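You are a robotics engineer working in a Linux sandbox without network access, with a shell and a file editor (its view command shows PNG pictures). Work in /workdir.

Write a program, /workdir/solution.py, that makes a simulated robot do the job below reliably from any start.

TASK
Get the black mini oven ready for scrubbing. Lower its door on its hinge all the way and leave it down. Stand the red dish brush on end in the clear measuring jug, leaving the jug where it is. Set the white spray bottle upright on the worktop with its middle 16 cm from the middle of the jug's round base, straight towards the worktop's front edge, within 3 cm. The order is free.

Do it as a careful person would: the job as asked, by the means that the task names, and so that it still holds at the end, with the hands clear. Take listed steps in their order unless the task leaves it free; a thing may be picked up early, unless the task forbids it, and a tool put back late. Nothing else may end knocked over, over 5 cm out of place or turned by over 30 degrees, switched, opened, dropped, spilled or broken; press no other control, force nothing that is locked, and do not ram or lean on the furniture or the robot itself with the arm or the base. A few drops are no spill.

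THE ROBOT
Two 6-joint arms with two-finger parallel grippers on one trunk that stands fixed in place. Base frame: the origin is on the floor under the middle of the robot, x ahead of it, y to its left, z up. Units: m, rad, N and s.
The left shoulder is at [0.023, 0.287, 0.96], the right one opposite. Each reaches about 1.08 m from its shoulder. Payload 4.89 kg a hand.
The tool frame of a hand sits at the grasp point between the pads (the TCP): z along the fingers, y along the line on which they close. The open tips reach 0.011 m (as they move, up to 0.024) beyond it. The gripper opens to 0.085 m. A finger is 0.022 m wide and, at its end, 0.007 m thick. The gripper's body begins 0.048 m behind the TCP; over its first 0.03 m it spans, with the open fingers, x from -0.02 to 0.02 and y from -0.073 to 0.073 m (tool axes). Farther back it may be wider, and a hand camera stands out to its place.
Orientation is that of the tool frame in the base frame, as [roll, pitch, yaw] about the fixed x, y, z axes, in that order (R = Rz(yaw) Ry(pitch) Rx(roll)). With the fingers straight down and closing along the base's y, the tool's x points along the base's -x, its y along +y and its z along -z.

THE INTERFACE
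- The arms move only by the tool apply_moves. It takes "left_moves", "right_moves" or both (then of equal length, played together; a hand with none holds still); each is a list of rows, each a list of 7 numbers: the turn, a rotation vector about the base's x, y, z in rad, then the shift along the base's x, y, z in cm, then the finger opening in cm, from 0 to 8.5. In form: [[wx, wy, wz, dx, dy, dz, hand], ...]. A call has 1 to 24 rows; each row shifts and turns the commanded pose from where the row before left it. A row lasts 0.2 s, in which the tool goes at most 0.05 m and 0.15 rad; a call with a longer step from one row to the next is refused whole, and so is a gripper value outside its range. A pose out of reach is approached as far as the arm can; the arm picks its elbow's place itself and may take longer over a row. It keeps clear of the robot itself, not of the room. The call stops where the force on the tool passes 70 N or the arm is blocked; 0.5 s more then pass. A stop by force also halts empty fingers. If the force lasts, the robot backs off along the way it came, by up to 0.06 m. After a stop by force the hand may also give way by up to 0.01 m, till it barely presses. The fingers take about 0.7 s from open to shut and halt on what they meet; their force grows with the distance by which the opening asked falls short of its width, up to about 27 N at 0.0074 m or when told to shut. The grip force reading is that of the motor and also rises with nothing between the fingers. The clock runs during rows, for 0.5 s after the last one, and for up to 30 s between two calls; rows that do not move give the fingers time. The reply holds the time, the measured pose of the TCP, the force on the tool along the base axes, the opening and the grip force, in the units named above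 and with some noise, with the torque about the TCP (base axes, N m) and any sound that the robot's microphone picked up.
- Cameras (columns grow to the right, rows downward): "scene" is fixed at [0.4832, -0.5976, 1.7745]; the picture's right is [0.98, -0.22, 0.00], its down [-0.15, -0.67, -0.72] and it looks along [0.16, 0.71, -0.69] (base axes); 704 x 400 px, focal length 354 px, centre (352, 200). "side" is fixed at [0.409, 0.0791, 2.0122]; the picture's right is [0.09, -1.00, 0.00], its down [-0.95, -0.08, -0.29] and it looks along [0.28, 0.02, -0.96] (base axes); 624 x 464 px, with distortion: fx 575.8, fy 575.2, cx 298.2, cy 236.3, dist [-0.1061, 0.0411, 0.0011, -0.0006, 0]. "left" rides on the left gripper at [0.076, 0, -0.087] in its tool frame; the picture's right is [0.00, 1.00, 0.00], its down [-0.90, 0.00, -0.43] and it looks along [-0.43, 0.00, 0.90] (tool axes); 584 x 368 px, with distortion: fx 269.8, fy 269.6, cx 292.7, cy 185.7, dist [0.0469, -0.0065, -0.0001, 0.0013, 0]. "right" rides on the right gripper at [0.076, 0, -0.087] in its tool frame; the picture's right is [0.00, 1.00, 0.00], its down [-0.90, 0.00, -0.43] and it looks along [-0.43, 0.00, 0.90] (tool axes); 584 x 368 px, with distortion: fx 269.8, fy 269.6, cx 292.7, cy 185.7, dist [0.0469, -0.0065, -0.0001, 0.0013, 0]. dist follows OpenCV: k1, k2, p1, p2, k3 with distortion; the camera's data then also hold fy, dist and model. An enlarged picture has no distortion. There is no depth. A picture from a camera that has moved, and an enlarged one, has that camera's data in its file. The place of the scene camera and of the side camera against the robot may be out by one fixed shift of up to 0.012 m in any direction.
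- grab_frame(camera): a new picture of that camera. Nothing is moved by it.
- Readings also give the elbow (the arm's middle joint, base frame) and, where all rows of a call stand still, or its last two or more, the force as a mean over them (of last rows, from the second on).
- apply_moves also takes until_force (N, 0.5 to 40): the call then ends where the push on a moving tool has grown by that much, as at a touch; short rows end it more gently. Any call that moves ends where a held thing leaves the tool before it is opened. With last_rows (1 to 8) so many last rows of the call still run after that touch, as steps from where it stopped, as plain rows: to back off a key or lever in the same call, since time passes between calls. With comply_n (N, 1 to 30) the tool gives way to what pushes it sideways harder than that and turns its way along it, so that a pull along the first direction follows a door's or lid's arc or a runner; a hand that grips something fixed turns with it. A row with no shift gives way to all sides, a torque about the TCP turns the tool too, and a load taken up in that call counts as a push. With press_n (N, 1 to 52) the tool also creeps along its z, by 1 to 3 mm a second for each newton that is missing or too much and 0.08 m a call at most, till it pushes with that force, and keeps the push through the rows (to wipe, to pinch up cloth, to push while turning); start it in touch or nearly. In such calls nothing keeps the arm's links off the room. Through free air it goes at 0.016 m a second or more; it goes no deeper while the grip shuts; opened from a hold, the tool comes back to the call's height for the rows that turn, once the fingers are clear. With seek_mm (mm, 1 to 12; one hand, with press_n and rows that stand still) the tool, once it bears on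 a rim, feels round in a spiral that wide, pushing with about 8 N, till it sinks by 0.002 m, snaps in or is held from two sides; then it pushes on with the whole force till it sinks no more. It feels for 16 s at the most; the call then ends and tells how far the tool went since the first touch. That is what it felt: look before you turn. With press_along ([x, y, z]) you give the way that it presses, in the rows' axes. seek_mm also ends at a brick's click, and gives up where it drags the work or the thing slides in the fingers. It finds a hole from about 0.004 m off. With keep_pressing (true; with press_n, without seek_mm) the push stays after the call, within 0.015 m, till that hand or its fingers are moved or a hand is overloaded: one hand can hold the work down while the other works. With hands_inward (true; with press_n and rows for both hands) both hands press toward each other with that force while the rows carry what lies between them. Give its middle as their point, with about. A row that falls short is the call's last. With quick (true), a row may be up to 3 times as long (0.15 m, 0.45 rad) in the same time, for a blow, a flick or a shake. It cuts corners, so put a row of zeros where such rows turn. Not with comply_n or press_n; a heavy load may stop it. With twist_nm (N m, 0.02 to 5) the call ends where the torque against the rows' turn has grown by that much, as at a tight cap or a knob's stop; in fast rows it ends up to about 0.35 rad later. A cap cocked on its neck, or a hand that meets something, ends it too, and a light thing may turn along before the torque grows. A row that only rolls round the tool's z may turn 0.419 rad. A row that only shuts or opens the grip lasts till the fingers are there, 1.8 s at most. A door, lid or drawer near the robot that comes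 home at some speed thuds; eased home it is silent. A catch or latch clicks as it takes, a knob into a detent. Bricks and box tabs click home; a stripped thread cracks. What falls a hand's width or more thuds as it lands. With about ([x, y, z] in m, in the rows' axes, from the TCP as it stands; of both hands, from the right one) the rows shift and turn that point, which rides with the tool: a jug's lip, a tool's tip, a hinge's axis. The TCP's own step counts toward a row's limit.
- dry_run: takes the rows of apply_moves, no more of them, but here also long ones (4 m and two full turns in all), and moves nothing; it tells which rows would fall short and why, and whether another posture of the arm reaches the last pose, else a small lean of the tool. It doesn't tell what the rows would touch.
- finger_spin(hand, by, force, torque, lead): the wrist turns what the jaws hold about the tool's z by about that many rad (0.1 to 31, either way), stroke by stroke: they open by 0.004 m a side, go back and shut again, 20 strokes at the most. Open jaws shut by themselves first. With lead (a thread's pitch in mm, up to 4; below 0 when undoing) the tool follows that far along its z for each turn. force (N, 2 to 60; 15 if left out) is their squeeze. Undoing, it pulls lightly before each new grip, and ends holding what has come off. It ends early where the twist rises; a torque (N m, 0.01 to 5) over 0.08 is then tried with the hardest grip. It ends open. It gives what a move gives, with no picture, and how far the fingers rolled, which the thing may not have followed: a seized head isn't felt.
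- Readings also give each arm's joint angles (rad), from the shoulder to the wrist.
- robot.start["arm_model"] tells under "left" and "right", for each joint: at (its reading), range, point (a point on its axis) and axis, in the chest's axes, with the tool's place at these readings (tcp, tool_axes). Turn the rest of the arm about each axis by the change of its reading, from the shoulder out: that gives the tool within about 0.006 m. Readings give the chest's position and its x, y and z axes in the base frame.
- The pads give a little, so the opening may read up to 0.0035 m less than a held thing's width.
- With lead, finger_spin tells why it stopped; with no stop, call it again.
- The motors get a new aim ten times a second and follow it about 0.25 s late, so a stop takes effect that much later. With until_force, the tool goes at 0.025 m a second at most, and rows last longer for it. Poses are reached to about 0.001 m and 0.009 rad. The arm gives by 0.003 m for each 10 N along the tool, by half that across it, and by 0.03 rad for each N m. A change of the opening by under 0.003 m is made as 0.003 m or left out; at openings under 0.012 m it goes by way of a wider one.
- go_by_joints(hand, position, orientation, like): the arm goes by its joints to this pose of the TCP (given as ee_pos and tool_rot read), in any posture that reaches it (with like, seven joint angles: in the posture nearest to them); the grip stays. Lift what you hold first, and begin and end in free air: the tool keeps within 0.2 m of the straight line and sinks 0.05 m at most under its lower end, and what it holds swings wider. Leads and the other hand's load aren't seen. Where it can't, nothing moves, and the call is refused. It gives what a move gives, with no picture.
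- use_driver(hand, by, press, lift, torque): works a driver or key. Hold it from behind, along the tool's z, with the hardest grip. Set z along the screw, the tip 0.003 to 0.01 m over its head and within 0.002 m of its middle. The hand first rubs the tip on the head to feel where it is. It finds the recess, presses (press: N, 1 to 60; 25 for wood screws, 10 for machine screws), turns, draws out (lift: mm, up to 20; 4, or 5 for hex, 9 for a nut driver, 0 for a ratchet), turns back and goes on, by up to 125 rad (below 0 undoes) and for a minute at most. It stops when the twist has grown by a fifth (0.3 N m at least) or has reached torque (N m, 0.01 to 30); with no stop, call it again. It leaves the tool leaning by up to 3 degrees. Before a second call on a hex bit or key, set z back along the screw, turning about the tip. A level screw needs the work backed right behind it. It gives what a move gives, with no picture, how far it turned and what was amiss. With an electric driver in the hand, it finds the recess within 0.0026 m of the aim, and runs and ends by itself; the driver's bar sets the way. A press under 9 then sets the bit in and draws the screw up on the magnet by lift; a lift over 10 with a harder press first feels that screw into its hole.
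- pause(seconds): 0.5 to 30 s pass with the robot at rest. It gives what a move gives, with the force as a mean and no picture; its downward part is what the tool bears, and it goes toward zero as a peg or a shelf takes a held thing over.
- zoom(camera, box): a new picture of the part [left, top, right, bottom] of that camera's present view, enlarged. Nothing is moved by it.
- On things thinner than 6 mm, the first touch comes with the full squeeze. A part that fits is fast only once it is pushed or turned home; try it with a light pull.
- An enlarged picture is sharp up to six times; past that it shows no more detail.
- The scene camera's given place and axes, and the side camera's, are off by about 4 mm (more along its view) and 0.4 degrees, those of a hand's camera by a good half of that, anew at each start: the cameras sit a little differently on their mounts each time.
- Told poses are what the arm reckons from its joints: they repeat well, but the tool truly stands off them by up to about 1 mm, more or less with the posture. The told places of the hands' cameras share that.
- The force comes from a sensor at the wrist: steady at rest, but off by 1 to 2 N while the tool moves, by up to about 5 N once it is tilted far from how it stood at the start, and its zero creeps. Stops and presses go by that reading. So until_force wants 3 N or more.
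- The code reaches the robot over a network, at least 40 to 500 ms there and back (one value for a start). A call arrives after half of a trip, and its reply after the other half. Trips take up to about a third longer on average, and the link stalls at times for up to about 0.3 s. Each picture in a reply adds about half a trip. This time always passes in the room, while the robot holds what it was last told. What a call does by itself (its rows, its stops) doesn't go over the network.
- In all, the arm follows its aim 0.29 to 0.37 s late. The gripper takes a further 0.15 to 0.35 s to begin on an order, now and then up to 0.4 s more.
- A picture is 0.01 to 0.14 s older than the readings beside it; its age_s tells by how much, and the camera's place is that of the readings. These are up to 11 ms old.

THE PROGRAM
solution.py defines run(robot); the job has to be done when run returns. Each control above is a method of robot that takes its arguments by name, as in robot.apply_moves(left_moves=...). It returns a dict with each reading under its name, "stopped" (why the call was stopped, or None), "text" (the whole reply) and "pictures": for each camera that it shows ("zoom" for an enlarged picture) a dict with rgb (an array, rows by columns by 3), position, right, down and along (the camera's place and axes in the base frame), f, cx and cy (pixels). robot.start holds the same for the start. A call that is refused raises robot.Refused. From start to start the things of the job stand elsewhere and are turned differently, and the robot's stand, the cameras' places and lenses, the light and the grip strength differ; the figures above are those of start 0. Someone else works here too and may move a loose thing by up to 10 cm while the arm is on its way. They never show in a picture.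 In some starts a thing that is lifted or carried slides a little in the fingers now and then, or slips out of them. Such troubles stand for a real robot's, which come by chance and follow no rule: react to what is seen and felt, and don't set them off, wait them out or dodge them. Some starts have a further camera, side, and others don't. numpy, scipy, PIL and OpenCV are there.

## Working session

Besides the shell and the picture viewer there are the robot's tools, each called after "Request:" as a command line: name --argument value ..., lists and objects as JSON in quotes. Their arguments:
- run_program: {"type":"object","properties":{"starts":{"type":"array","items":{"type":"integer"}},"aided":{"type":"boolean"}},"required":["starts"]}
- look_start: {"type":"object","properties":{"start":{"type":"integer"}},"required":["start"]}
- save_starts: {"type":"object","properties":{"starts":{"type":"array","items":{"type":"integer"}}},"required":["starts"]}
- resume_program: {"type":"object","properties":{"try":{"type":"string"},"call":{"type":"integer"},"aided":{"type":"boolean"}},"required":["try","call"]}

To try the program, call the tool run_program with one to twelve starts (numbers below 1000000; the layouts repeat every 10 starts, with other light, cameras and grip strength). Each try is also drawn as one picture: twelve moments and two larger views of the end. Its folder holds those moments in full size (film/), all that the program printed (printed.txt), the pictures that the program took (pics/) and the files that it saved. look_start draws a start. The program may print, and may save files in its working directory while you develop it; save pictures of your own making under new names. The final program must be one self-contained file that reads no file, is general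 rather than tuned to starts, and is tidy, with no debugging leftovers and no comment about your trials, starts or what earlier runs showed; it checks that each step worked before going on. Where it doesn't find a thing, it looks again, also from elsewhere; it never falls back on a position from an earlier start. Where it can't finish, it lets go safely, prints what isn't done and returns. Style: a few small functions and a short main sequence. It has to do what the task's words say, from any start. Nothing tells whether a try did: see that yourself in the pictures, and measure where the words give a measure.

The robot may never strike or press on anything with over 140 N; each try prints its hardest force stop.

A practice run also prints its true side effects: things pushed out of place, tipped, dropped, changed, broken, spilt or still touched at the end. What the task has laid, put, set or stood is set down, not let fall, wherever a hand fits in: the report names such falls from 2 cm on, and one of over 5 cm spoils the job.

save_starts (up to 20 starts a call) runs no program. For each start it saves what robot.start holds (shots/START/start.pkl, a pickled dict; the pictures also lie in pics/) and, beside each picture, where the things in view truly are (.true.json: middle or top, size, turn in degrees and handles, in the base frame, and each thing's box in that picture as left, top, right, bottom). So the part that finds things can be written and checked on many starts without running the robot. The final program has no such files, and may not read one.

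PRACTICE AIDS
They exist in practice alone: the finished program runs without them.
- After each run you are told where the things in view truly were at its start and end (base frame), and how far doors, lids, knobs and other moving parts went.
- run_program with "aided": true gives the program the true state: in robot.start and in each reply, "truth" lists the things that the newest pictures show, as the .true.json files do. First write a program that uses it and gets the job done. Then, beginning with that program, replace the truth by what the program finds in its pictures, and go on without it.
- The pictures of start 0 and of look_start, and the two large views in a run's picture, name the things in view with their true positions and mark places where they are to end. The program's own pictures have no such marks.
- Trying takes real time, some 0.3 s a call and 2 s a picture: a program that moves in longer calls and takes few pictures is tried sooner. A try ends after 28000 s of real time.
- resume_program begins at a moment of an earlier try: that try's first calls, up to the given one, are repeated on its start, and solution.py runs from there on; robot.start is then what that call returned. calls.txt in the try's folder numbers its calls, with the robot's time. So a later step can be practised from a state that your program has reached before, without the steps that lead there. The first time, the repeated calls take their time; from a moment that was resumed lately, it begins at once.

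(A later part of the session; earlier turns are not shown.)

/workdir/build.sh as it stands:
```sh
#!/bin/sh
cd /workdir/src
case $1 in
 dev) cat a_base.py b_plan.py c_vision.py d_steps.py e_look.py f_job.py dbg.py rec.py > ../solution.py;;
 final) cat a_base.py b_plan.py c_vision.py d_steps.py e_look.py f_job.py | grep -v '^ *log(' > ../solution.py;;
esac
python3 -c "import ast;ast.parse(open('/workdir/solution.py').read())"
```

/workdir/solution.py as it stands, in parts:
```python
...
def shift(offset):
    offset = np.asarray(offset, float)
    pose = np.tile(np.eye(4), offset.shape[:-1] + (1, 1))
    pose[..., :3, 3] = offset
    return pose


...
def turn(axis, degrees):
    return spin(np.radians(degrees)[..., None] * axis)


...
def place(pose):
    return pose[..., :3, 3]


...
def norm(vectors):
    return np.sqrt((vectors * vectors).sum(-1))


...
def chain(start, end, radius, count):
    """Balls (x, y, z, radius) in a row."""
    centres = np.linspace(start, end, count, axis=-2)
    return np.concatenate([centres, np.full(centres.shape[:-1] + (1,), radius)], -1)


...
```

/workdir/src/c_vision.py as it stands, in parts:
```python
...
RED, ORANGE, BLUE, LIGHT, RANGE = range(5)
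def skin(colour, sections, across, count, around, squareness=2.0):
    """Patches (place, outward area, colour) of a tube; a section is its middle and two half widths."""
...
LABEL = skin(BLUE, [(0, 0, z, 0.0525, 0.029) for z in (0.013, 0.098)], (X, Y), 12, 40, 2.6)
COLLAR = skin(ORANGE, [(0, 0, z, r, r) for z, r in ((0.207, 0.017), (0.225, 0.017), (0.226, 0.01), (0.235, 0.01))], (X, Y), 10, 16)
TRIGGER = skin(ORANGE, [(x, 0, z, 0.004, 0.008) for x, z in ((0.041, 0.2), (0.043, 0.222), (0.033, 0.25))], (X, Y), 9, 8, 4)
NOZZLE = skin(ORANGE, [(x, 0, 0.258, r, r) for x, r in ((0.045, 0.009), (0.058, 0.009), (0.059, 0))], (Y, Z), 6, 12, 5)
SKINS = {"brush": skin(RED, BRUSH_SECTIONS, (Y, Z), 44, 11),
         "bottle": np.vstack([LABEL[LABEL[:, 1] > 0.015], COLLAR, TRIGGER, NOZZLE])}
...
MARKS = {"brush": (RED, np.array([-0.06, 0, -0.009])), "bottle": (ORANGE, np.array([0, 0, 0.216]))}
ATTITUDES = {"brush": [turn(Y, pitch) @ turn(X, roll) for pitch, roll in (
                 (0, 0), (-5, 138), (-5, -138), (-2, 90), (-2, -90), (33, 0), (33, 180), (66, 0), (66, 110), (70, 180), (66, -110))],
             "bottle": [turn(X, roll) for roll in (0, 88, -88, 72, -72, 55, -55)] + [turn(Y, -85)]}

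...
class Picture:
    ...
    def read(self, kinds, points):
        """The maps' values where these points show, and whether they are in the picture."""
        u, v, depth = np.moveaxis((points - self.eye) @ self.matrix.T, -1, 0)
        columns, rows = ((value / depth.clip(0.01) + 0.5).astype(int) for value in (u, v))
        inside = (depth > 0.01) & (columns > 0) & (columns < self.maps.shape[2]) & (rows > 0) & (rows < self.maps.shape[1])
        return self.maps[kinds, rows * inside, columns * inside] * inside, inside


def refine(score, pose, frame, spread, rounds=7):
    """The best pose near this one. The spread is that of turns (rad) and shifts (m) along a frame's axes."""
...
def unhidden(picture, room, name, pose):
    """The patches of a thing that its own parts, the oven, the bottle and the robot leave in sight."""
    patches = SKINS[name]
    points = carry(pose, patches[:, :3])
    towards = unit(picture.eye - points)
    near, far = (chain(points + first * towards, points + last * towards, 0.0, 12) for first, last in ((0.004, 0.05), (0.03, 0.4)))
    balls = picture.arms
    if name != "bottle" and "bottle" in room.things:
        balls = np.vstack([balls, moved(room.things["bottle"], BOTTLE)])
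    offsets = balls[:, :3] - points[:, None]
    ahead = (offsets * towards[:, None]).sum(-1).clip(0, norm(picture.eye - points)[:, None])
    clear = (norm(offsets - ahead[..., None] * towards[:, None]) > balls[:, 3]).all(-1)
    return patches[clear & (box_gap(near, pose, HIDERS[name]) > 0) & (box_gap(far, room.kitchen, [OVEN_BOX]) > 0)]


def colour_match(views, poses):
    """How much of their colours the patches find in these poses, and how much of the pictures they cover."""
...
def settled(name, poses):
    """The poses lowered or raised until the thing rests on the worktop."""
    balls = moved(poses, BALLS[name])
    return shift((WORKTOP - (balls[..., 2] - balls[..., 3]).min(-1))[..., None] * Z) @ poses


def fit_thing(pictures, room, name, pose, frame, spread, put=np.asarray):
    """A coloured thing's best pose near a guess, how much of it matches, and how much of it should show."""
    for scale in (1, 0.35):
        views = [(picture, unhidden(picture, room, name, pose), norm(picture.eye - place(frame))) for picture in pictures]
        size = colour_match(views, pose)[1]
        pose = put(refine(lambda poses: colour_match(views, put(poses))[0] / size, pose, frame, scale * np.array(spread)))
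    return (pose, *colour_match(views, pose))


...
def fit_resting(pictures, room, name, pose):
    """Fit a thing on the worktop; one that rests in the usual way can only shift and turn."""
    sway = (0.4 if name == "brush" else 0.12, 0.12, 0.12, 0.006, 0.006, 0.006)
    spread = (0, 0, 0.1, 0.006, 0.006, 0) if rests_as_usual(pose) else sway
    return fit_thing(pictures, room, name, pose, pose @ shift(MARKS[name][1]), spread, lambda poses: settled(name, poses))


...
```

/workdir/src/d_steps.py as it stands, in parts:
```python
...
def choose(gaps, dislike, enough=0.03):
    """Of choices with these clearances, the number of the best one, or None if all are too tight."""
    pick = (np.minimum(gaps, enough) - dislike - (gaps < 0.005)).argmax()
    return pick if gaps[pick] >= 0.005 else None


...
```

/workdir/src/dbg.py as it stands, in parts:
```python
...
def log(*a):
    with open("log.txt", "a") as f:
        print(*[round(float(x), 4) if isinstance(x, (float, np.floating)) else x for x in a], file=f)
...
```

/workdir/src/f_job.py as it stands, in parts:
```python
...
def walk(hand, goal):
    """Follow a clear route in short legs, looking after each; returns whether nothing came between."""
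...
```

```bash
cd /workdir && sed -n 760,1262p solution.py
```

```text
    """Tool poses, clearances and dislikes of the ways into the jug with the brush held so."""
    ways, dislike = insertions(hand.room, grip)
    tools = ways @ np.linalg.inv(grip)
    poses = np.concatenate([tools, backed(tools[:, 1:], 0.07)], 1)
    gaps = [hand.clearance(poses, opening, ("brush",)) for opening in (0.025, RELEASE_OPENINGS["brush"])]
    return tools, np.min(gaps, (0, 2)), dislike


def plan_insertion(hand):
    tools, gaps, dislike = insertion_gaps(hand, hand.grip)
    pick = choose(gaps, dislike + 0.02 * apart(hand.pose, tools[:, 0]).clip(0, 0.12), 0.015)
    if pick is None:
        raise Trouble("there is no room to put the brush in the jug")
    return tools[pick]


def plan_brush_grip(hand):
    """A tool pose that takes the brush deep between the pads, and whether it can go into the jug when held so."""
    brush = hand.room.things["brush"]
    sides = (0, -12, 12, -24, 24) if abs(brush[2, 0]) < 0.3 else range(-180, 180, 20)
    spots, tilts, leans, rolls = grid((-0.08, -0.06, -0.047, -0.02, 0, 0.025), (-25, -8, 10, 24, 40), sides, (0, 180))
    grips, short = brush_grips(brush, spots, tilts, leans, rolls)
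    gaps = grip_gaps(hand, "brush", grips, BRUSH_OPENING)
    dislike = 4 * (short - 0.01).clip(0) + 0.045 * abs(grips[:, 2, 1]) + 3e-4 * abs(tilts - 20) + 4e-5 * rolls
    in_jug_gaps = np.zeros(len(grips))
    for i in np.flatnonzero((gaps > 0.005) & (spots < -0.04) & (tilts > 0) & (short < 0.02)):
        in_jug_gaps[i] = min(insertion_gaps(hand, np.linalg.inv(grips[i]) @ brush)[1].max(), 0.015)
    fit = in_jug_gaps > 0.01
    pick = choose(gaps, dislike - in_jug_gaps - 0.1 * fit + 0.1 * abs(spots) * ~fit)
    if pick is None:
        raise Trouble("there is no room to take the brush")
    return grips[pick], fit[pick]


def plan_bottle_grip(hand):
    """A tool pose for taking the bottle by its neck, past the sprayer; None if there is no room."""
    bottle = hand.room.things["bottle"]
    standing = rests_as_usual(bottle)
    headings, dips, rolls = grid(range(0, 360, 5), (10, 15, 20, 25), (0, 180))
    grips = backed(bottle @ shift((0.195 if standing else 0.182) * Z) @ pointing(headings, dips, rolls), 0.007)
    poses = np.stack([backed(grips, distance) for distance in (0, 0.015, 0.03, 0.06)], 1)
    balls = moved(poses, gripper_balls(BOTTLE_OPENING))
    sprayer = box_gap(balls, bottle, SPRAYER_BOXES).min(-1)
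    usable = (sprayer > 0) & (box_gap(balls, hand.room.kitchen, [WORKTOP_BOX]).min(-1) > 0.002)
    gaps = np.where(usable, grip_gaps(hand, "bottle", grips, BOTTLE_OPENING), -1)
    aside = np.degrees(abs(np.arctan2(grips[:, 1, 2], grips[:, 0, 2]) - 0.35)) if standing else 400 * abs(grips[:, 2, 1])
    pick = choose(gaps, 3 * (0.006 - sprayer).clip(0) + 5e-5 * aside + 1e-4 * abs(dips - 20) + 4e-5 * rolls)
    return None if pick is None else grips[pick]


def bottle_goal(room):
    return place(room.things["jug"]) - BOTTLE_GOAL * room.kitchen[:3, 0]


def retreat(name, tools, distance=APPROACH):
    """Tool poses after letting go: level from under the bottle's sprayer, else straight back."""
    return withdrawn(tools, distance) if name == "bottle" else backed(tools, distance)


def plan_setting_down(hand, poses, dislike=0.0):
    """Of these resting poses for the held thing, the tool poses over and at the best one."""
    tools = poses @ np.linalg.inv(hand.grip)
    way = np.stack([raised(tools, CARRY_HEIGHTS[hand.held]), tools, retreat(hand.held, tools)], 1)
    gaps = np.minimum(hand.clearance(way, 0.06, ("worktop",)).min(-1),
                      hand.room.gap(moved(poses, BALLS[hand.held]), ("worktop",)))
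    rolled = abs(wrist_roll(hand.base, tools) - wrist_roll(hand.base, hand.pose)) > 3
    pick = choose(gaps, dislike + 0.03 * apart(hand.pose, way[:, 0]) + 0.05 * rolled)
    if pick is None:
        raise Trouble(f"there is no room to set the {hand.held} down")
    return way[pick]


def plan_bottle_place(hand):
    turns = heading_of(hand.pose @ hand.grip) + np.arange(-180, 180, 10.0)
    return plan_setting_down(hand, shift(bottle_goal(hand.room)) @ turn(Z, turns))


def plan_free_place(hand):
    """Tool poses for putting the held thing down on a roomy spot of the worktop, where it is easy to take again."""
    room = hand.room
    xs, ys, turns = grid(np.arange(-0.14, 0.2, 0.05), np.arange(-0.8, -0.2, 0.05), range(0, 360, 30))
    spots = room.kitchen @ shift(np.stack([xs, ys, 0 * xs], -1)) @ turn(Z, turns)
    poses = settled(hand.held, spots @ resting(hand))
    balls = moved(poses, BALLS[hand.held])
    spare = np.minimum(room.gap(balls, ("worktop",)), room.local(balls[..., :3])[..., 0].min(-1) - FRONT_EDGE + 0.03)
    if hand.held == "brush":
        again = spots @ shift([-0.045, 0, WORKTOP + 0.025]) @ pointing(180, 100)
        way = np.stack([again, backed(again, APPROACH)], 1)
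        spare = np.minimum(spare, 3 * hand.clearance(way, BRUSH_OPENING, ("worktop",)).min(-1))
    return plan_setting_down(hand, poses, (0.09 - spare).clip(0))


def resting(hand):
    """The way of resting for the held thing: the bottle upright, the brush level under the hand."""
    if hand.held == "bottle":
        return np.eye(4)
    return turn(X, -np.degrees(np.arctan2(hand.grip[2, 1], -hand.grip[2, 2])))


def door_poses(kitchen, angles, along, skew, roll):
    """Tool poses with the door's bar between the fingertips; the hand levels out as the door sinks."""
    bars = carry(door_pose(np.eye(4), angles), [BAR + along * Y])[..., 0, :]
    dips = np.interp(angles, (0, 75), (42, 13))
    return backed(kitchen @ shift(bars) @ turn(Y, dips) @ turn(Z, skew) @ pointing(0, 0, roll), 0.008)


def pressing_poses(kitchen, along, skew, roll):
    """Tool poses with the fingertips over the free edge of the lowered door, and just under it."""
    edge = carry(door_pose(np.eye(4), DOOR_DOWN), [DOOR_EDGE + along * Y])[0]
    tool = backed(kitchen @ shift(edge) @ turn(Y, 30) @ turn(Z, skew) @ pointing(0, 0, roll), 0.02)
    return np.array([raised(tool, 0.08), tool])


def plan_door(hands):
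    """The hand that lowers the door best, and where along the bar, how skewed and how rolled."""
    room = hands[0].room
    choices = grid((0, -0.035, 0.035, -0.07, 0.07), range(-40, 41, 10), (90, -90)).T
    angles = np.linspace(room.door, 78, 9)
    arcs = np.array([door_poses(room.kitchen, angles, *choice) for choice in choices])
    presses = np.array([pressing_poses(room.kitchen, *choice) for choice in choices])
    in_door = moved(np.linalg.inv(door_pose(room.kitchen, angles)) @ arcs, gripper_balls(0.02))
    poses = np.concatenate([arcs, presses, backed(arcs[:, :1], APPROACH), withdrawn(arcs[:, -1:], 0.04)], 1)
    gaps = np.array([hand.clearance(poses, 0.02, ("door", "worktop")).min(-1) for hand in hands])
    gaps = np.minimum(gaps, box_gap(in_door, np.eye(4), [DOOR_BOX]).min(-1) + 0.02).ravel()
    pick = choose(gaps, np.tile(0.05 * abs(choices[:, 0]) + 4e-4 * abs(choices[:, 1]), len(hands)), 0.02)
    if pick is None:
        raise Trouble("there is no room to lower the door")
    return hands[pick // len(choices)], choices[pick % len(choices)]


# ---------------------------------------------------------------- looking

CAMERA, CAMERA_TILT = np.array([0.076, 0, -0.087]), 25.5

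# A post is a place for a hand's camera and a point to look at, both in the kitchen's frame.
OVEN_POST = (-0.33, 0.04, 1.36), (0.0, 0.04, 1.08)
SIDE_POST = (-0.36, 0.50, 1.33), (-0.05, 0.04, 1.03)
WATCH_POST = (-0.36, -0.02, 1.36), (0.0, -0.45, 1.05)
HIGH_POST = (-0.24, -0.02, 1.47), (0.05, -0.45, 1.0)
SEARCH_POSTS = [((-0.29, -0.34, 1.37), (0.03, -0.38, 0.97)), ((-0.29, -0.64, 1.37), (0.03, -0.48, 0.97)),
                ((-0.16, -0.45, 1.33), (0.18, -0.45, 0.95)), ((-0.33, -0.22, 1.37), (-0.1, -0.1, 0.91)),
                ((-0.25, -0.55, 1.37), (0.0, -0.75, 0.91))]


def viewpoints(eyes, target):
    """Tool poses that put the hand's camera at these places, looking at the target."""
    rays = unit(target - eyes)
    headings, dips = np.degrees([np.arctan2(rays[:, 1], rays[:, 0]), np.arcsin(-rays[:, 2])])
    return shift(eyes) @ pointing(headings, dips + CAMERA_TILT) @ shift(-CAMERA)


def go_to_post(hand, post):
    """Bring the hand's camera as near to a post as there is room for."""
    eye, target = carry(hand.room.kitchen, post)
    offsets = grid((0.04, 0, -0.04, -0.08, -0.14), (0, -0.06, 0.06, -0.12, 0.12), (0.05, 0, -0.04, -0.08, -0.12)).T
    poses = viewpoints(eye + offsets, target)
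    pick = choose(hand.clearance(poses, 0.085), 0.05 * norm(offsets), 0.04)
    if pick is None:
        raise Trouble("there is no room to look")
    if apart(hand.pose, poses[pick]) > 0.01:
        hand.travel(poses[pick])
    if hand.opening < 0.085:
        hand.fingers(0.085)


def snap(hand):
    """A picture from the hand's camera."""
    data = hand.robot.grab_frame(camera=hand.side)["pictures"][hand.side]
    balls = gripper_balls(hand.gap)
    fingers = moved(hand.pose, balls[balls[:, 3] < 0.015] * [1, 1, 1, 1.25])
    poses = {**hand.room.things, **{each.held: each.pose @ each.grip for each in (hand, hand.other) if each.held}}
    bottle = moved(poses["bottle"], BOTTLE) if "bottle" in poses else BOTTLE[:0]
    return Picture(data, hand.room.kitchen, np.vstack([fingers, hand.other.balls()]), bottle)


def look_from(hand, post):
    """A list with the picture from a post; it is empty if the hand cannot get there."""
    try:
        go_to_post(hand, post)
    except Trouble as trouble:
        return []
    return [snap(hand)]


def find_kitchen(right):
    """Find the oven, which fixes the kitchen's frame, first from afar and then from in front of it."""
    room, left = right.room, right.other
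    for y, dip in ((0.36, 62), (0.22, 55), (0.5, 68)):
        left.reach(shift([0.36, y, 1.3]) @ pointing(0, dip))
        right.reach(shift([0.36, y - 0.48, 1.3]) @ pointing(0, dip))
        pictures = [snap(left), snap(right)]
        room.kitchen = search_oven(pictures)
        if room.kitchen is not None:
            go_to_post(right, SEARCH_POSTS[0])
            closer = search_oven(pictures + look_from(left, OVEN_POST))
            room.kitchen = room.kitchen if closer is None else closer
            return
    raise Trouble("the oven is not to be seen")


def locate(pictures, room, name):
    """Search the pictures for a thing and note its pose; returns whether it was seen."""
    pose = search_jug(pictures, room) if name == "jug" else search_thing(pictures, room, name)
    if pose is not None:
        room.things[name] = pose
    return pose is not None


def survey(right):
    """Find the loose things afresh, from more and more posts while one is missing."""
    room, missing = right.room, ["bottle", "brush", "jug"]
    pictures = look_from(right, SEARCH_POSTS[0]) + look_from(right.other, WATCH_POST)
    for post in SEARCH_POSTS[1:]:
        pictures += look_from(right, post)
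        missing = [name for name in missing if len(pictures) < 2 or not locate(pictures, room, name)]
        if not missing:
            break
    room.things = {name: pose for name, pose in room.things.items() if name not in missing}


def look_at_door(left):
    """Note how far the door is down."""
    for post in (SIDE_POST, OVEN_POST):
        pictures = look_from(left, post)
        angle = search_door(pictures, left.room) if pictures else None
        if angle is not None:
            left.room.door = angle
            return
    raise Trouble("the oven's door is not to be seen")


def has_moved(pictures, room, name):
    """Whether a coloured thing that should show in its place is seen elsewhere; notes its new pose."""
    last = room.things[name]
    _, found, covered = fit_thing(pictures, room, name, last, last, (0.01, 0.01, 0.01, 0.002, 0.002, 0.002))
    doubtful = covered > 0.004 and found < 0.2 * covered
    return doubtful and locate(pictures, room, name) and apart(last, room.things[name], 0.05) > 0.012


def has_slid(pictures, hand):
    """Whether the held thing clearly sits otherwise between the pads than it did; notes the new grip."""
    arguments = pictures, hand.room, hand.held, hand.pose @ hand.grip, hand.pose
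    as_before = fit_thing(*arguments, (0.01, 0.005, 0.005, 0.001, 0.002, 0.001))[1]
    pose, found, covered = fit_thing(*arguments, (0.08, 0.12, 0.02, 0.008, 0.0015, 0.008))
    slid = found > 1.16 * max(as_before, 0.2 * covered)
    if slid:
        hand.fingers(0)
        hand.check_grip()
        hand.grip = np.linalg.inv(hand.pose) @ pose
    return slid


def anything_shifted(hand):
    """Look with both hands whether the load has slid or a coloured thing was moved."""
    hand.check_grip()
    room, pictures = hand.room, [snap(hand.other), snap(hand)]
    loose = [name for name in SKINS if name in room.things and not in_jug(room, room.things[name])]
    shifts = [has_moved(pictures, room, name) for name in loose if hand.held != "bottle"]
    return (hand.held and has_slid(pictures, hand)) or any(shifts)


def jug_stays(pictures, jug):
    """Whether a picture shows the jug in its place, or none has a view of that place."""
    nearby = shift(grid((-0.004, 0, 0.004), (-0.004, 0, 0.004), [0]).T) @ jug
    wall = carry(jug, [(x, y, z) for x, y, z in grid((-0.04, 0, 0.04), (-0.05, 0.05), (0, 0.05, 0.1)).T])
    shares = [picture.shows(wall).mean() for picture in pictures]
    matches = [jug_match([picture], nearby).max() / share for picture, share in zip(pictures, shares) if share > 0.55]
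    return not matches or max(matches) > 0.6


def watch_jug(left):
    """Note a new pose for the jug if the watching hand misses it in its place, also from higher up."""
    room, last = left.room, left.room.things["jug"]
    pictures = [snap(left)]
    if jug_stays(pictures, last):
        return
    pictures += look_from(left, HIGH_POST)
    go_to_post(left, WATCH_POST)
    jug = None if jug_stays(pictures, last) else search_jug(pictures, room)
    if jug is not None and norm(place(jug) - place(last)) < 0.13:
        if "brush" in room.things and in_jug(room, room.things["brush"]):
            room.things["brush"] = shift(place(jug) - place(last)) @ room.things["brush"]
        room.things["jug"] = jug


# ---------------------------------------------------------------- handling things

def walk(hand, goal):
    """Follow a clear route in short legs, looking after each; returns whether nothing came between."""
    care = {"until_force": 5} if hand.held == "bottle" else {}
    for corner in hand.route(goal):
        legs = int(apart(hand.pose, corner, 0.12) / 0.16) + 1
        for pose in between(hand.pose, corner, np.arange(1, legs + 1) / legs):
            stopped = hand.move(pose, step=0.025, **care)
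            if anything_shifted(hand) or stopped or apart(hand.pose, pose) > 0.015:
                return False
    return True


def close_in(hand, name, tool):
    """Go the last stretch to a thing, correcting the aim from close by."""
    room = hand.room
    for distance in (0.04, 0):
        last = room.things[name]
        pose, found, covered = fit_resting([snap(hand.other), snap(hand)], room, name, last)
        aim = pose @ np.linalg.inv(last) @ tool
        if found < 0.2 * covered or apart(aim, tool, 0.02) > 0.025:
            raise Trouble(f"the {name} is no longer where it was")
        tool = aim if rests_as_usual(pose) else shift((place(aim) - place(tool)) * [1, 1, 0]) @ tool
        room.things[name] = pose
        hand.reach(backed(tool, distance), step=0.012, until_force=6)


def take(hand, name, tool, opening, widths):
    """Grip a thing with this pose of the tool and lift it free."""
    hand.opening = opening
    if not walk(hand, backed(tool, APPROACH)):
        raise Trouble(f"something changed on the way to the {name}")
    start = hand.pose
    try:
        close_in(hand, name, tool)
        hand.fingers(0)
        if not widths[0] < hand.gap < widths[1]:
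            raise Trouble(f"the fingers missed the {name}")
    except Trouble:
        hand.fingers(opening)
        hand.move(start, step=0.012, until_force=6)
        raise
    way = lifts(hand.room, name) @ hand.pose
    hand.held, hand.grip = name, np.linalg.inv(hand.pose) @ hand.room.things.pop(name)
    hand.move(*way, step=0.006)


def bring(hand, plan):
    """Carry the held thing to the first pose of a plan, planning anew when something shifts."""
    anything_shifted(hand)
    for _ in range(10):
        if "jug" in hand.room.things:
            watch_jug(hand.other)
        way = plan(hand)
        if apart(hand.pose, way[0]) < 0.012:
            return way
        walk(hand, way[0])
    raise Trouble(f"the {hand.held} does not stay put in the fingers")


def lower(hand, tool):
    """Go down to about this pose of the tool: until the bottle is felt to stand, or the light brush is just down."""
    heavy = hand.held == "bottle"
    touched = hand.move(tool, raised(tool, -0.02 if heavy else -0.004), step=0.004, until_force=4)
    hand.check_grip()
    if (heavy and not touched) or apart(hand.pose, tool) > 0.02:
        raise Trouble(f"the {hand.held} did not come to rest where it should")


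def release(hand):
    """Open the fingers and draw them away without dragging the thing along."""
    name = hand.held
    hand.room.things[name], hand.held = hand.pose @ hand.grip, None
    if name == "brush":
        hand.fingers(BRUSH_OPENING)
        hand.reach(raised(hand.pose, 0.012), step=0.01)
    hand.fingers(RELEASE_OPENINGS[name])
    hand.reach(retreat(name, hand.pose, 0.07), step=0.01, until_force=4)


def set_down(hand, plan):
    lower(hand, bring(hand, plan)[1])
    release(hand)


def attempt(step, hand, *arguments):
    """Do a step; if it does not work out, say so and go on."""
    try:
        step(hand, *arguments)
    except (Trouble, hand.robot.Refused) as trouble:
        print(f"{step.__name__}: {trouble}")


def let_go(hand):
    """Put down what is still in the hand: on a free spot, else right where it is."""
    stays = hand.held == "brush" and in_jug(hand.room, hand.pose @ hand.grip, 0.07)
    if hand.loaded() and not stays:
        attempt(set_down, hand, plan_free_place)
    if hand.loaded():
        hand.move(raised(hand.pose, -0.3), step=0.004, until_force=3)
    if hand.held:
        release(hand)


# ---------------------------------------------------------------- the job

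def stand_brush(hand):
    """Put the brush in the jug, or first on a free spot if it cannot be gripped fit for that."""
    tool, fit_for_jug = plan_brush_grip(hand)
    take(hand, "brush", tool, BRUSH_OPENING, (0.012, 0.03))
    set_down(hand, plan_insertion if fit_for_jug else plan_free_place)


def place_bottle(hand):
    """Put the bottle in its place; where the brush leans in the way, stand that anew first."""
    tool = plan_bottle_grip(hand)
    if tool is not None:
        take(hand, "bottle", tool, BOTTLE_OPENING, (0.024, 0.04))
        set_down(hand, plan_bottle_place)
    elif brush_done(hand.room) and norm(place(hand.room.things["brush"]) - place(hand.room.things["bottle"])) < 0.3:
        stand_brush(hand)
    else:
        raise Trouble("there is no room to take the bottle")


def grip_bar(hand, tool):
    """Take the door's bar loosely between the fingertips."""
    hand.opening = BAR_OPENING
    hand.travel(backed(tool, APPROACH))
    try:
        hand.reach(tool, step=0.01, until_force=6)
        hand.fingers(0)
        if not 0.007 < hand.gap < 0.02:
            raise Trouble("the fingers missed the door's bar")
    except Trouble:
        hand.fingers(BAR_OPENING)
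        hand.move(backed(hand.pose, 0.05), step=0.01)
        raise
    hand.fingers(LOOSE_ON_BAR)


def swing_door(hand, choice):
    """Swing the door down by its bar until the fingers are on the worktop, and slip them off."""
    room = hand.room
    arc = door_poses(room.kitchen, np.r_[np.arange(room.door, 72, 3), 72:84], *choice)
    grip_bar(hand, arc[0])
    stopped = hand.move(*arc[:-11], step=0.015)
    if not stopped:
        hand.move(*arc[-11:], step=0.005, until_force=4)
    hand.move(shift(-0.03 * room.kitchen[:3, 0]) @ hand.pose, step=0.002)
    hand.move(withdrawn(hand.pose, 0.015), step=0.01)
    if stopped:
        raise Trouble(f"the door did not follow: {stopped}")
    room.door = 77


def press_door(hand, choice):
    """Ease the door down the last bit with the fingertips, until it is borne."""
    over, under = pressing_poses(hand.room.kitchen, *choice)
    hand.opening = LOOSE_ON_BAR
    hand.travel(over)
    hand.move(under, step=0.004, until_force=8)
    hand.move(over, step=0.01)


def lower_door(right):
    room, left = right.room, right.other
    look_at_door(left)
    if door_done(room):
        return
    hand, choice = plan_door([left, right])
    if room.door < 72:
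        swing_door(hand, choice)
    press_door(hand, choice)
    look_at_door(left)


def brush_done(room):
    return "brush" in room.things and in_jug(room, room.things["brush"], 0.085)


def bottle_done(room):
    if not {"bottle", "jug"} <= room.things.keys():
        return False
    bottle = room.things["bottle"]
    return bottle[2, 2] > 0.99 and norm(place(bottle) - bottle_goal(room)) < 0.015


def door_done(room):
    return room.door > DOOR_DOWN - 1.5


# Each step: the things that it needs, how to tell that it is done, and what to say if it is not.
STEPS = {stand_brush: ({"brush", "jug"}, brush_done, "the brush does not stand in the jug"),
         place_bottle: ({"bottle", "jug"}, bottle_done, "the bottle does not stand in its place"),
         lower_door: (set(), door_done, "the oven's door is not down")}
TRIES = 10


def run(robot):
    room = Room()
    right, left = Hand(robot, "right", room), Hand(robot, "left", room)
    right.other, left.other = left, right
    tries = dict.fromkeys(STEPS, 0)
    attempt(find_kitchen, right)
    while room.kitchen is not None:
        survey(right)
        due = [step for step, (needs, done, _) in STEPS.items()
               if needs <= room.things.keys() and not done(room) and tries[step] < TRIES]
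        if not due:
            break
        tries[due[0]] += 1
        attempt(due[0], right)
        attempt(let_go, right)
    for _, done, words in STEPS.values():
        if not done(room):
            print("not done:", words)
```

```bash
cd /workdir && awk 'length>120 {print FILENAME": "FNR": "length}' src/a_base.py src/b_plan.py src/c_vision.py src/d_steps.py src/e_look.py src/f_job.py; python3 -m pyflakes solution.py 2>&1 | head; grep -n 'log(' src/[a-f]_*.py; cat src/dbg.py src/rec.py; python3 - <<'E'
import ast,re
s=open('/workdir/solution.py').read()
t=ast.parse(s)
names=[]
for n in t.body:
    if isinstance(n,(ast.FunctionDef,ast.ClassDef)):
        names.append(n.name)
        if isinstance(n,ast.ClassDef):
            names+= [m.name for m in n.body if isinstance(m,ast.FunctionDef)]
    elif isinstance(n,ast.Assign):
        for x in ast.walk(n.targets[0]):
            if isinstance(x,ast.Name): names.append(x.id)
for n in names:
    if len(re.findall(r'\b'+n+r'\b',s))<2: print('unused',n)
E
```

```text
src/b_plan.py: 138: 146
src/c_vision.py: 32: 131
src/c_vision.py: 33: 124
src/c_vision.py: 44: 133
src/c_vision.py: 113: 123
src/c_vision.py: 163: 131
src/c_vision.py: 193: 122
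src/c_vision.py: 195: 122
src/c_vision.py: 207: 122
src/c_vision.py: 234: 163
src/c_vision.py: 275: 124
src/d_steps.py: 99: 128
src/d_steps.py: 114: 121
src/d_steps.py: 116: 123
src/e_look.py: 121: 147
python3.13: No module named pyflakes
src/b_plan.py:138:        log("move", self.side, place(self.pose), "gap", self.gap, "F", reply[self.side + "_ft_force"], str(reply["stopped"])[:110], sounds(reply))
src/b_plan.py:239:        log("route", self.side, "gap", gaps[costs.argmin()], "cost", costs.min(), place(ways[costs.argmin()]).ravel())
src/c_vision.py:70:    return [*colours, np.log(rgb.mean(-1) + 0.08)]
src/c_vision.py:234:    log("  search", name, place(pose), "yaw", heading_of(pose), "up", pose[2, 2], "share", found / covered, "found", found, np.array([f[1] for f in fits]) / found)
src/c_vision.py:256:    log("  search jug", place(jug), heading_of(turned[handles.argmax()]), jug_match(pictures, jug), handles.max())
src/c_vision.py:266:    log("  search oven", place(kitchen), heading_of(kitchen), oven_match(pictures, kitchen))
src/c_vision.py:275:    log("  search door", angles[matches.argmax()], matches.max(), matches[abs(angles - angles[matches.argmax()]) > 8].max())
src/d_steps.py:78:    log("insertion", pick, gaps.max())
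src/d_steps.py:99:    log("brush grip", hand.side, spots[pick], tilts[pick], leans[pick], rolls[pick], gaps[pick], in_jug_gaps[pick], short[pick])
src/d_steps.py:116:    log("bottle grip", *((headings[pick], dips[pick], rolls[pick], gaps[pick], sprayer[pick]) if pick is not None else ()))
src/d_steps.py:139:    log("set down", place(poses[pick]), heading_of(poses[pick]), gaps[pick])
src/d_steps.py:198:    log("door plan", hands[pick // len(choices)].side, choices[pick % len(choices)], gaps[pick])
src/e_look.py:30:    log("post", hand.side, post[0], None if pick is None else offsets[pick])
src/e_look.py:54:        log("NO VIEW", trouble)
src/e_look.py:110:    log("  still", name, found / covered, covered)
src/e_look.py:121:    log("  held", hand.held, slid, "share", as_before / covered, found / covered, "at", place(pose), np.degrees(np.arccos(pose[2, 2].clip(-1, 1))))
src/e_look.py:144:    log("  jug still", np.array(shares), np.array(matches))
src/f_job.py:23:        log("  near", name, found / covered, covered, place(pose), heading_of(pose), "change", apart(pose, last, 0.05))
src/f_job.py:69:    log("floor", place(hand.pose) - place(tool))
src/f_job.py:96:        log("TROUBLE", trouble)
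src/f_job.py:169:    log("pressed", place(hand.pose) - place(under))
src/f_job.py:217:        log("DUE", [step.__name__ for step in due])


import time
np.set_printoptions(precision=3, suppress=True, linewidth=200)
def log(*a):
    with open("log.txt", "a") as f:
        print(*[round(float(x), 4) if isinstance(x, (float, np.floating)) else x for x in a], file=f)
def sounds(reply):
    return [l for l in reply["text"].split("\n") if l.startswith("heard")] or ""

TRUTH = {}
_snap = snap
def snap(hand):
    import pickle, inspect
    robot = hand.robot; real = robot.grab_frame; box = []
    class Tap:
        def grab_frame(self, **k):
            box.append(real(**k)); return box[0]
    hand.robot = Tap()
    try: picture = _snap(hand)
    finally: hand.robot = robot
    r = box[0]; now = {t["name"]: t for t in r.get("truth", [])}; TRUTH.update(now)
    names = [f.function for f in inspect.stack(0)[1:4]]
    tag = next((n for n in names if n not in ("look_from", "<listcomp>")), "x").replace("_", "")
    c = dict(r["pictures"][hand.side]); c["png"] = cv2.imencode(".png", c.pop("rgb"))[1]
    snap.n = getattr(snap, "n", 0) + 1
    state = {h.side: dict(pose=h.pose, gap=h.gap, held=h.held, grip=h.grip) for h in (hand, hand.other)}
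    pickle.dump(dict(cam=c, side=hand.side, tag=tag, truth=dict(TRUTH), fresh=list(now), hands=state, things=dict(hand.room.things), door=hand.room.door, kitchen=hand.room.kitchen), open(f"d{snap.n:03d}_{hand.side}_{tag}.pkl", "wb"))
    T = TRUTH
    if T and hand.side == "right": log("  truth", snap.n, [(n[:9], T[n].get("centre", T[n].get("top")), T[n].get("yaw"), T[n].get("tilt")) for n in ("dish brush", "jug", "spray bottle") if n in T], T.get("mini oven door", {}).get("now"), T.get("mini oven door", {}).get("pivot"))
    return picture
```

```bash
cd /workdir && cp -r src old/src_ctx5 && python3 - <<'E'
import re
def sub(f,a,b):
    s=open(f).read()
    assert s.count(a)==1,(f,a,s.count(a))
    open(f,'w').write(s.replace(a,b))
c='src/c_vision.py'
sub(c,'''COLLAR = skin(ORANGE, [(0, 0, z, r, r) for z, r in ((0.207, 0.017), (0.225, 0.017), (0.226, 0.01), (0.235, 0.01))], (X, Y), 10, 16)
''','''COLLAR = skin(ORANGE, [(0, 0, z, r, r) for z, r in ((0.207, 0.017), (0.225, 0.017), (0.226, 0.01), (0.235, 0.01))],
              (X, Y), 10, 16)
''')
sub(c,'''TRIGGER = skin(ORANGE, [(x, 0, z, 0.004, 0.008) for x, z in ((0.041, 0.2), (0.043, 0.222), (0.033, 0.25))], (X, Y), 9, 8, 4)
''','''TRIGGER = skin(ORANGE, [(x, 0, z, 0.004, 0.008) for x, z in ((0.041, 0.2), (0.043, 0.222), (0.033, 0.25))],
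               (X, Y), 9, 8, 4)
''')
sub(c,'''ATTITUDES = {"brush": [turn(Y, pitch) @ turn(X, roll) for pitch, roll in (
                 (0, 0), (-5, 138), (-5, -138), (-2, 90), (-2, -90), (33, 0), (33, 180), (66, 0), (66, 110), (70, 180), (66, -110))],
''','''BRUSH_RESTS = [(0, 0), (-5, 138), (-5, -138), (-2, 90), (-2, -90), (33, 0), (33, 180),
               (66, 0), (66, 110), (70, 180), (66, -110)]
ATTITUDES = {"brush": [turn(Y, pitch) @ turn(X, roll) for pitch, roll in BRUSH_RESTS],
''')
sub(c,'''        inside = (depth > 0.01) & (columns > 0) & (columns < self.maps.shape[2]) & (rows > 0) & (rows < self.maps.shape[1])
''','''        _, height, width = self.maps.shape
        inside = (depth > 0.01) & (columns > 0) & (columns < width) & (rows > 0) & (rows < height)
''')
sub(c,'''    near, far = (chain(points + first * towards, points + last * towards, 0.0, 12) for first, last in ((0.004, 0.05), (0.03, 0.4)))
''','''    near = chain(points + 0.004 * towards, points + 0.05 * towards, 0.0, 12)
    far = chain(points + 0.03 * towards, points + 0.4 * towards, 0.0, 12)
''')
sub(c,'''    for scale in (1, 0.35):
        views = [(picture, unhidden(picture, room, name, pose), norm(picture.eye - place(frame))) for picture in pictures]
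        size = colour_match(views, pose)[1]
        pose = put(refine(lambda poses: colour_match(views, put(poses))[0] / size, pose, frame, scale * np.array(spread)))
''','''    for reach in np.outer((1, 0.35), spread):
        views = [(each, unhidden(each, room, name, pose), norm(each.eye - place(frame))) for each in pictures]
        size = colour_match(views, pose)[1]
        pose = put(refine(lambda poses: colour_match(views, put(poses))[0] / size, pose, frame, reach))
''')
sub(c,'''    return fit_thing(pictures, room, name, pose, pose @ shift(MARKS[name][1]), spread, lambda poses: settled(name, poses))
''','''    frame = pose @ shift(MARKS[name][1])
    return fit_thing(pictures, room, name, pose, frame, spread, lambda poses: settled(name, poses))
''')
d='src/d_steps.py'
sub(d,'''    aside = np.degrees(abs(np.arctan2(grips[:, 1, 2], grips[:, 0, 2]) - 0.35)) if standing else 400 * abs(grips[:, 2, 1])
    pick = choose(gaps, 3 * (0.006 - sprayer).clip(0) + 5e-5 * aside + 1e-4 * abs(dips - 20) + 4e-5 * rolls)
''','''    aside = abs(np.arctan2(grips[:, 1, 2], grips[:, 0, 2]) - 0.35) if standing else 7 * abs(grips[:, 2, 1])
    pick = choose(gaps, 3 * (0.006 - sprayer).clip(0) + 0.0029 * aside + 1e-4 * abs(dips - 20) + 4e-5 * rolls)
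''')
e='src/e_look.py'
sub(e,'''    except Trouble as trouble:
        log("NO VIEW", trouble)
''','''    except Trouble:
        log("NO VIEW")
''')
E
./build.sh final && awk 'length>120 {print FNR": "length}' solution.py; wc -l solution.py
```

```text
1268 solution.py
```

Request:
run_program --starts '[80]'

```text
start 80: the program ran to its end; ended at 306 s after 191 calls; force stops 0; side effects: none; picture: runs/024_start80/film.png
truly, at the start (base frame, m): mini oven door middle [0.727, 0.309, 1.053], turned to -0.0 degrees (shut 0.0, open 88.0); dish brush middle [0.591, -0.17, 0.93], turned 103.0 degrees; jug top [0.757, -0.135, 0.914], turned -90.0 degrees; spray bottle middle [0.859, -0.048, 1.045], turned -90.0 degrees; mini oven temperature dial middle [0.713, 0.088, 1.102], turned to 0.0 degrees (shut 0.0, open 270.0)
truly, at the end (base frame, m): mini oven door middle [0.607, 0.309, 0.948], turned to 82.7 degrees (shut 0.0, open 88.0); dish brush middle [0.75, -0.174, 1.028], turned 63.0 degrees; jug top [0.757, -0.135, 0.914], turned -90.0 degrees; spray bottle middle [0.596, -0.132, 1.045], turned -90.0 degrees; right red kitchen unit worktop top [0.808, 0.272, 0.91], turned -90.0 degrees; spray bottle trigger middle [0.596, -0.096, 1.135], turned to -0.0 degrees (shut 0.0, open 20.0); mini oven temperature dial middle [0.713, 0.088, 1.102], turned to 0.0 degrees (shut 0.0, open 270.0); mini oven timer dial middle [0.713, 0.088, 1.004], turned to 0.0 degrees (shut 0.0, open 270.0); measuring jug middle [0.757, -0.15, 0.982], turned -90.0 degrees
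truly, parts that move: mini oven door turns from 0 (shut) to 88 (open) degrees: -0 at the start, -0 to 82.7 on the way, 82.7 at the end; mini oven temperature dial turns from 0 (shut) to 270 (open) degrees: 0 at the start, 0 to 0 on the way, 0 at the end; spray bottle trigger turns from 0 (shut) to 20 (open) degrees: -0 at the start, -0 to -0 on the way, -0 at the end; mini oven timer dial turns from 0 (shut) to 270 (open) degrees: 0 at the start, 0 to 0 on the way, 0 at the end; top right red kitchen unit drawer slides from 0 (shut) to 475 (open) mm: 0 at the start, 0 to 0 on the way, 0 at the end; second right red kitchen unit drawer slides from 0 (shut) to 475 (open) mm: 0 at the start, 0 to 0 on the way, 0 at the end; right red kitchen unit cupboard door turns from 0 (shut) to 94 (open) degrees: 0 at the start, 0 to 0 on the way, 0 at the end
place_bottle: there is no clear way for the right arm
set_down: there is no clear way for the right arm
```

View /workdir/runs/024_start80/film.png

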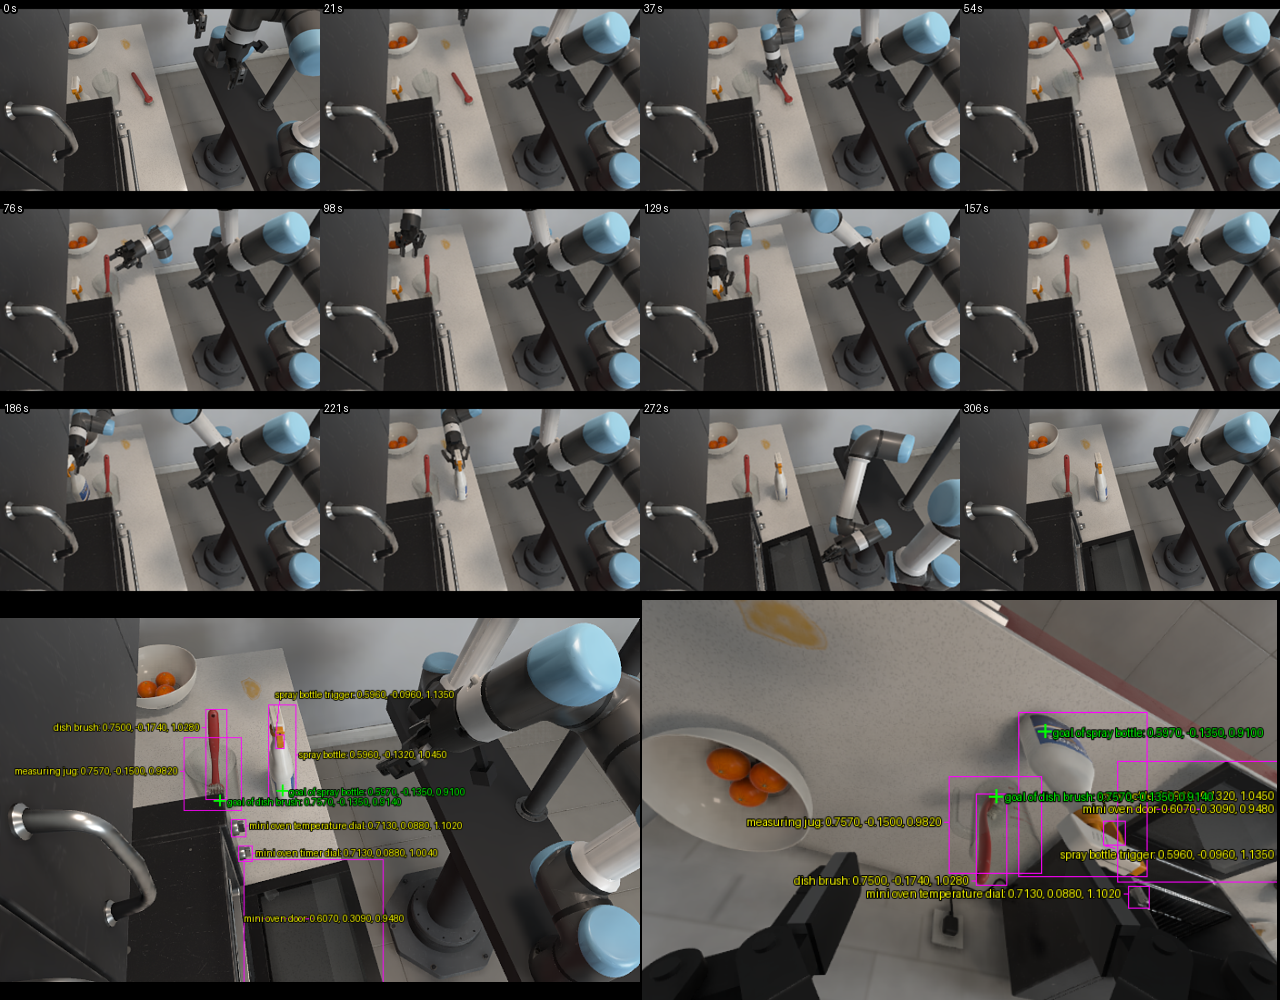

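```bash
cd /workdir && cat tmp/show.sh; cut -c1-200 runs/024_start80/calls.txt | sed -n 1,200p | awk '{print}' | cut -c1-110 | sed -n 45,150p
```

```text
#!/bin/sh
grep -v "^move\|  still\|^post\|^route\|held .* False" /workdir/runs/$1/log.txt | sed -e "s/)\] -\?[0-9.]* \[[^]]*\]$//" -e "s/'dish brus'/B/;s/'jug'/J/;s/'spray bot'/S/;s/, None//" | awk '/truth/{k=$0; sub(/truth [0-9]+/,"",k); if(k==last) next; last=k} {print}' | cut -c1-170
45 51.1 s apply_moves
46 51.2 s grab_frame
47 51.5 s grab_frame
48 53.6 s apply_moves
49 53.8 s grab_frame
50 54.0 s grab_frame
51 56.0 s apply_moves
52 56.1 s grab_frame
53 56.4 s grab_frame
54 57.1 s grab_frame
55 62.8 s apply_moves
56 67.4 s apply_moves
57 69.3 s apply_moves
58 70.5 s apply_moves
59 72.5 s apply_moves
60 76.0 s apply_moves
61 78.6 s apply_moves
62 78.7 s grab_frame
63 79.0 s grab_frame
64 81.4 s apply_moves
65 81.5 s grab_frame
66 91.8 s apply_moves
67 91.9 s grab_frame
68 92.2 s grab_frame
69 93.8 s apply_moves
70 93.9 s grab_frame
71 94.2 s grab_frame
72 96.0 s apply_moves
73 96.1 s grab_frame
74 96.4 s grab_frame
75 98.3 s apply_moves
76 98.4 s grab_frame
77 98.7 s grab_frame
78 100.3 s apply_moves
79 100.4 s grab_frame
80 100.7 s grab_frame
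81 102.3 s apply_moves
82 102.5 s grab_frame
83 102.7 s grab_frame
84 103.1 s grab_frame
85 103.4 s grab_frame
86 106.4 s apply_moves
87 106.5 s grab_frame
88 106.8 s grab_frame
89 109.5 s apply_moves
90 111.4 s apply_moves
91 113.0 s apply_moves
92 113.1 s grab_frame
93 113.4 s grab_frame
94 113.9 s grab_frame
95 120.3 s grab_frame
96 120.6 s grab_frame
97 121.0 s grab_frame
98 129.5 s apply_moves
99 131.4 s apply_moves
100 135.0 s apply_moves
101 138.4 s apply_moves
102 141.5 s apply_moves
103 142.5 s apply_moves
104 144.3 s apply_moves
105 144.4 s grab_frame
106 144.7 s grab_frame
107 147.1 s apply_moves
108 147.2 s grab_frame
109 157.4 s apply_moves
110 157.6 s grab_frame
111 157.8 s grab_frame
112 159.5 s apply_moves
113 159.6 s grab_frame
114 159.9 s grab_frame
115 162.0 s apply_moves
116 162.1 s grab_frame
117 162.4 s grab_frame
118 164.4 s apply_moves
119 164.5 s grab_frame
120 164.8 s grab_frame
121 166.6 s apply_moves
122 166.8 s grab_frame
123 167.0 s grab_frame
124 167.4 s grab_frame
125 167.7 s grab_frame
126 170.7 s apply_moves
127 170.8 s grab_frame
128 171.1 s grab_frame
129 173.7 s apply_moves
130 175.5 s apply_moves
131 177.0 s apply_moves
132 177.2 s grab_frame
133 177.5 s grab_frame
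134 177.9 s grab_frame
135 185.6 s apply_moves
136 185.8 s grab_frame
137 186.1 s grab_frame
138 191.6 s apply_moves
139 191.7 s grab_frame
140 192.0 s grab_frame
141 197.4 s apply_moves
142 197.5 s grab_frame
143 197.8 s grab_frame
144 203.2 s apply_moves
145 203.3 s grab_frame
146 203.6 s grab_frame
147 209.0 s apply_moves
148 209.2 s grab_frame
149 209.4 s grab_frame
150 214.9 s apply_moves
```

```bash
cd /workdir && ./build.sh dev && cat tmp/P.py | head -80
```

```text
import sys; sys.path.insert(0,'/workdir/tmp')
import numpy as np, pickle, glob, time
exec(''.join(open('/workdir/src/'+f).read() for f in ('a_base.py','b_plan.py','c_vision.py','d_steps.py','e_look.py','f_job.py')))
np.set_printoptions(precision=3, suppress=True, linewidth=200)
LOG=[]
def log(*a): LOG.append(' '.join(str(round(float(x),3) if isinstance(x,(float,np.floating)) else np.round(x,3) if isinstance(x,np.ndarray) else x) for x in a))
class R0:
    start=pickle.load(open('/workdir/shots/0/start.pkl','rb'))
def layout(n):
    f=sorted(glob.glob(f'/workdir/runs/01[34]_start3{n}/d006*.pkl'))[0]; T=pickle.load(open(f,'rb'))['truth']
    room=Room(); room.kitchen=shift([*T['mini oven door']['pivot'][:2],0])
    b=T['dish brush']; room.things['brush']=shift(b['centre'])@turn(Z,b['yaw'])
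    b=T['spray bottle']; room.things['bottle']=shift([*b['centre'][:2],WORKTOP])@turn(Z,b['yaw']+180)@shift([-0.0035,0,0])
    b=T['jug']; room.things['jug']=shift([*b['top'][:2],WORKTOP])@turn(Z,b['yaw'])
    return room
def random_layout(seed):
    rng=np.random.default_rng(seed)
    K=np.array([rng.uniform(.62,.83),rng.uniform(.21,.38),0]); room=Room(); room.kitchen=shift(K)
    while True:
        j=K+[rng.uniform(.05,.2),rng.uniform(-.56,-.42),.91]; b=K+[rng.uniform(.1,.22),rng.uniform(-.4,-.28),.91]; c=K+[rng.uniform(-.16,.05),rng.uniform(-.52,-.12),.93]; yaw=rng.uniform(-180,180)
        room.things={'jug':shift(j)@turn(Z,-90+rng.uniform(-10,10))}
        bp=shift(b)@turn(Z,90)
        if room.gap(moved(bp,BOTTLE),('worktop',))<0.012: continue
        room.things['bottle']=bp
        cp=shift(c)@turn(Z,yaw)
        if room.gap(moved(cp,BRUSH),('worktop',))<0.008 or room.local(moved(cp,BRUSH)[:,:3])[:,0].min()<FRONT_EDGE: continue
        room.things['brush']=cp; return room
def hands(room):
    right,left=Hand(R0,'right',room),Hand(R0,'left',room); right.other,left.other=left,right
    for h,post in ((left,WATCH_POST),(right,SEARCH_POSTS[1])):
        eye,target=carry(room.kitchen,post); h.pose=viewpoints(eye[None],target)[0]
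    return right,left
```

Request:
run_program --starts '[80]' --aided true

```text
start 80: the program ran to its end; ended at 245 s after 150 calls; force stops 0; side effects: none; picture: runs/025_start80/film.png
truly, at the start (base frame, m): mini oven door middle [0.727, 0.309, 1.053], turned to -0.0 degrees (shut 0.0, open 88.0); dish brush middle [0.591, -0.17, 0.93], turned 103.0 degrees; jug top [0.757, -0.135, 0.914], turned -90.0 degrees; spray bottle middle [0.859, -0.048, 1.045], turned -90.0 degrees; mini oven temperature dial middle [0.713, 0.088, 1.102], turned to 0.0 degrees (shut 0.0, open 270.0)
truly, at the end (base frame, m): mini oven door middle [0.607, 0.309, 0.948], turned to 82.7 degrees (shut 0.0, open 88.0); dish brush middle [0.748, -0.175, 1.028], turned 61.0 degrees; jug top [0.757, -0.135, 0.914], turned -90.0 degrees; spray bottle middle [0.598, -0.13, 1.045], turned -90.0 degrees; right red kitchen unit worktop top [0.808, 0.272, 0.91], turned -90.0 degrees; spray bottle trigger middle [0.598, -0.094, 1.135], turned to -0.0 degrees (shut 0.0, open 20.0); mini oven temperature dial middle [0.713, 0.088, 1.102], turned to 0.0 degrees (shut 0.0, open 270.0); mini oven timer dial middle [0.713, 0.088, 1.004], turned to 0.0 degrees (shut 0.0, open 270.0); measuring jug middle [0.757, -0.15, 0.982], turned -90.0 degrees
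truly, parts that move: mini oven door turns from 0 (shut) to 88 (open) degrees: -0 at the start, -0 to 82.7 on the way, 82.7 at the end; mini oven temperature dial turns from 0 (shut) to 270 (open) degrees: 0 at the start, 0 to 0 on the way, 0 at the end; spray bottle trigger turns from 0 (shut) to 20 (open) degrees: -0 at the start, -0 to -0 on the way, -0 at the end; mini oven timer dial turns from 0 (shut) to 270 (open) degrees: 0 at the start, 0 to 0 on the way, 0 at the end; top right red kitchen unit drawer slides from 0 (shut) to 475 (open) mm: 0 at the start, 0 to 0 on the way, 0 at the end; second right red kitchen unit drawer slides from 0 (shut) to 475 (open) mm: 0 at the start, 0 to 0 on the way, 0 at the end; right red kitchen unit cupboard door turns from 0 (shut) to 94 (open) degrees: 0 at the start, 0 to 0 on the way, 0 at the end
```

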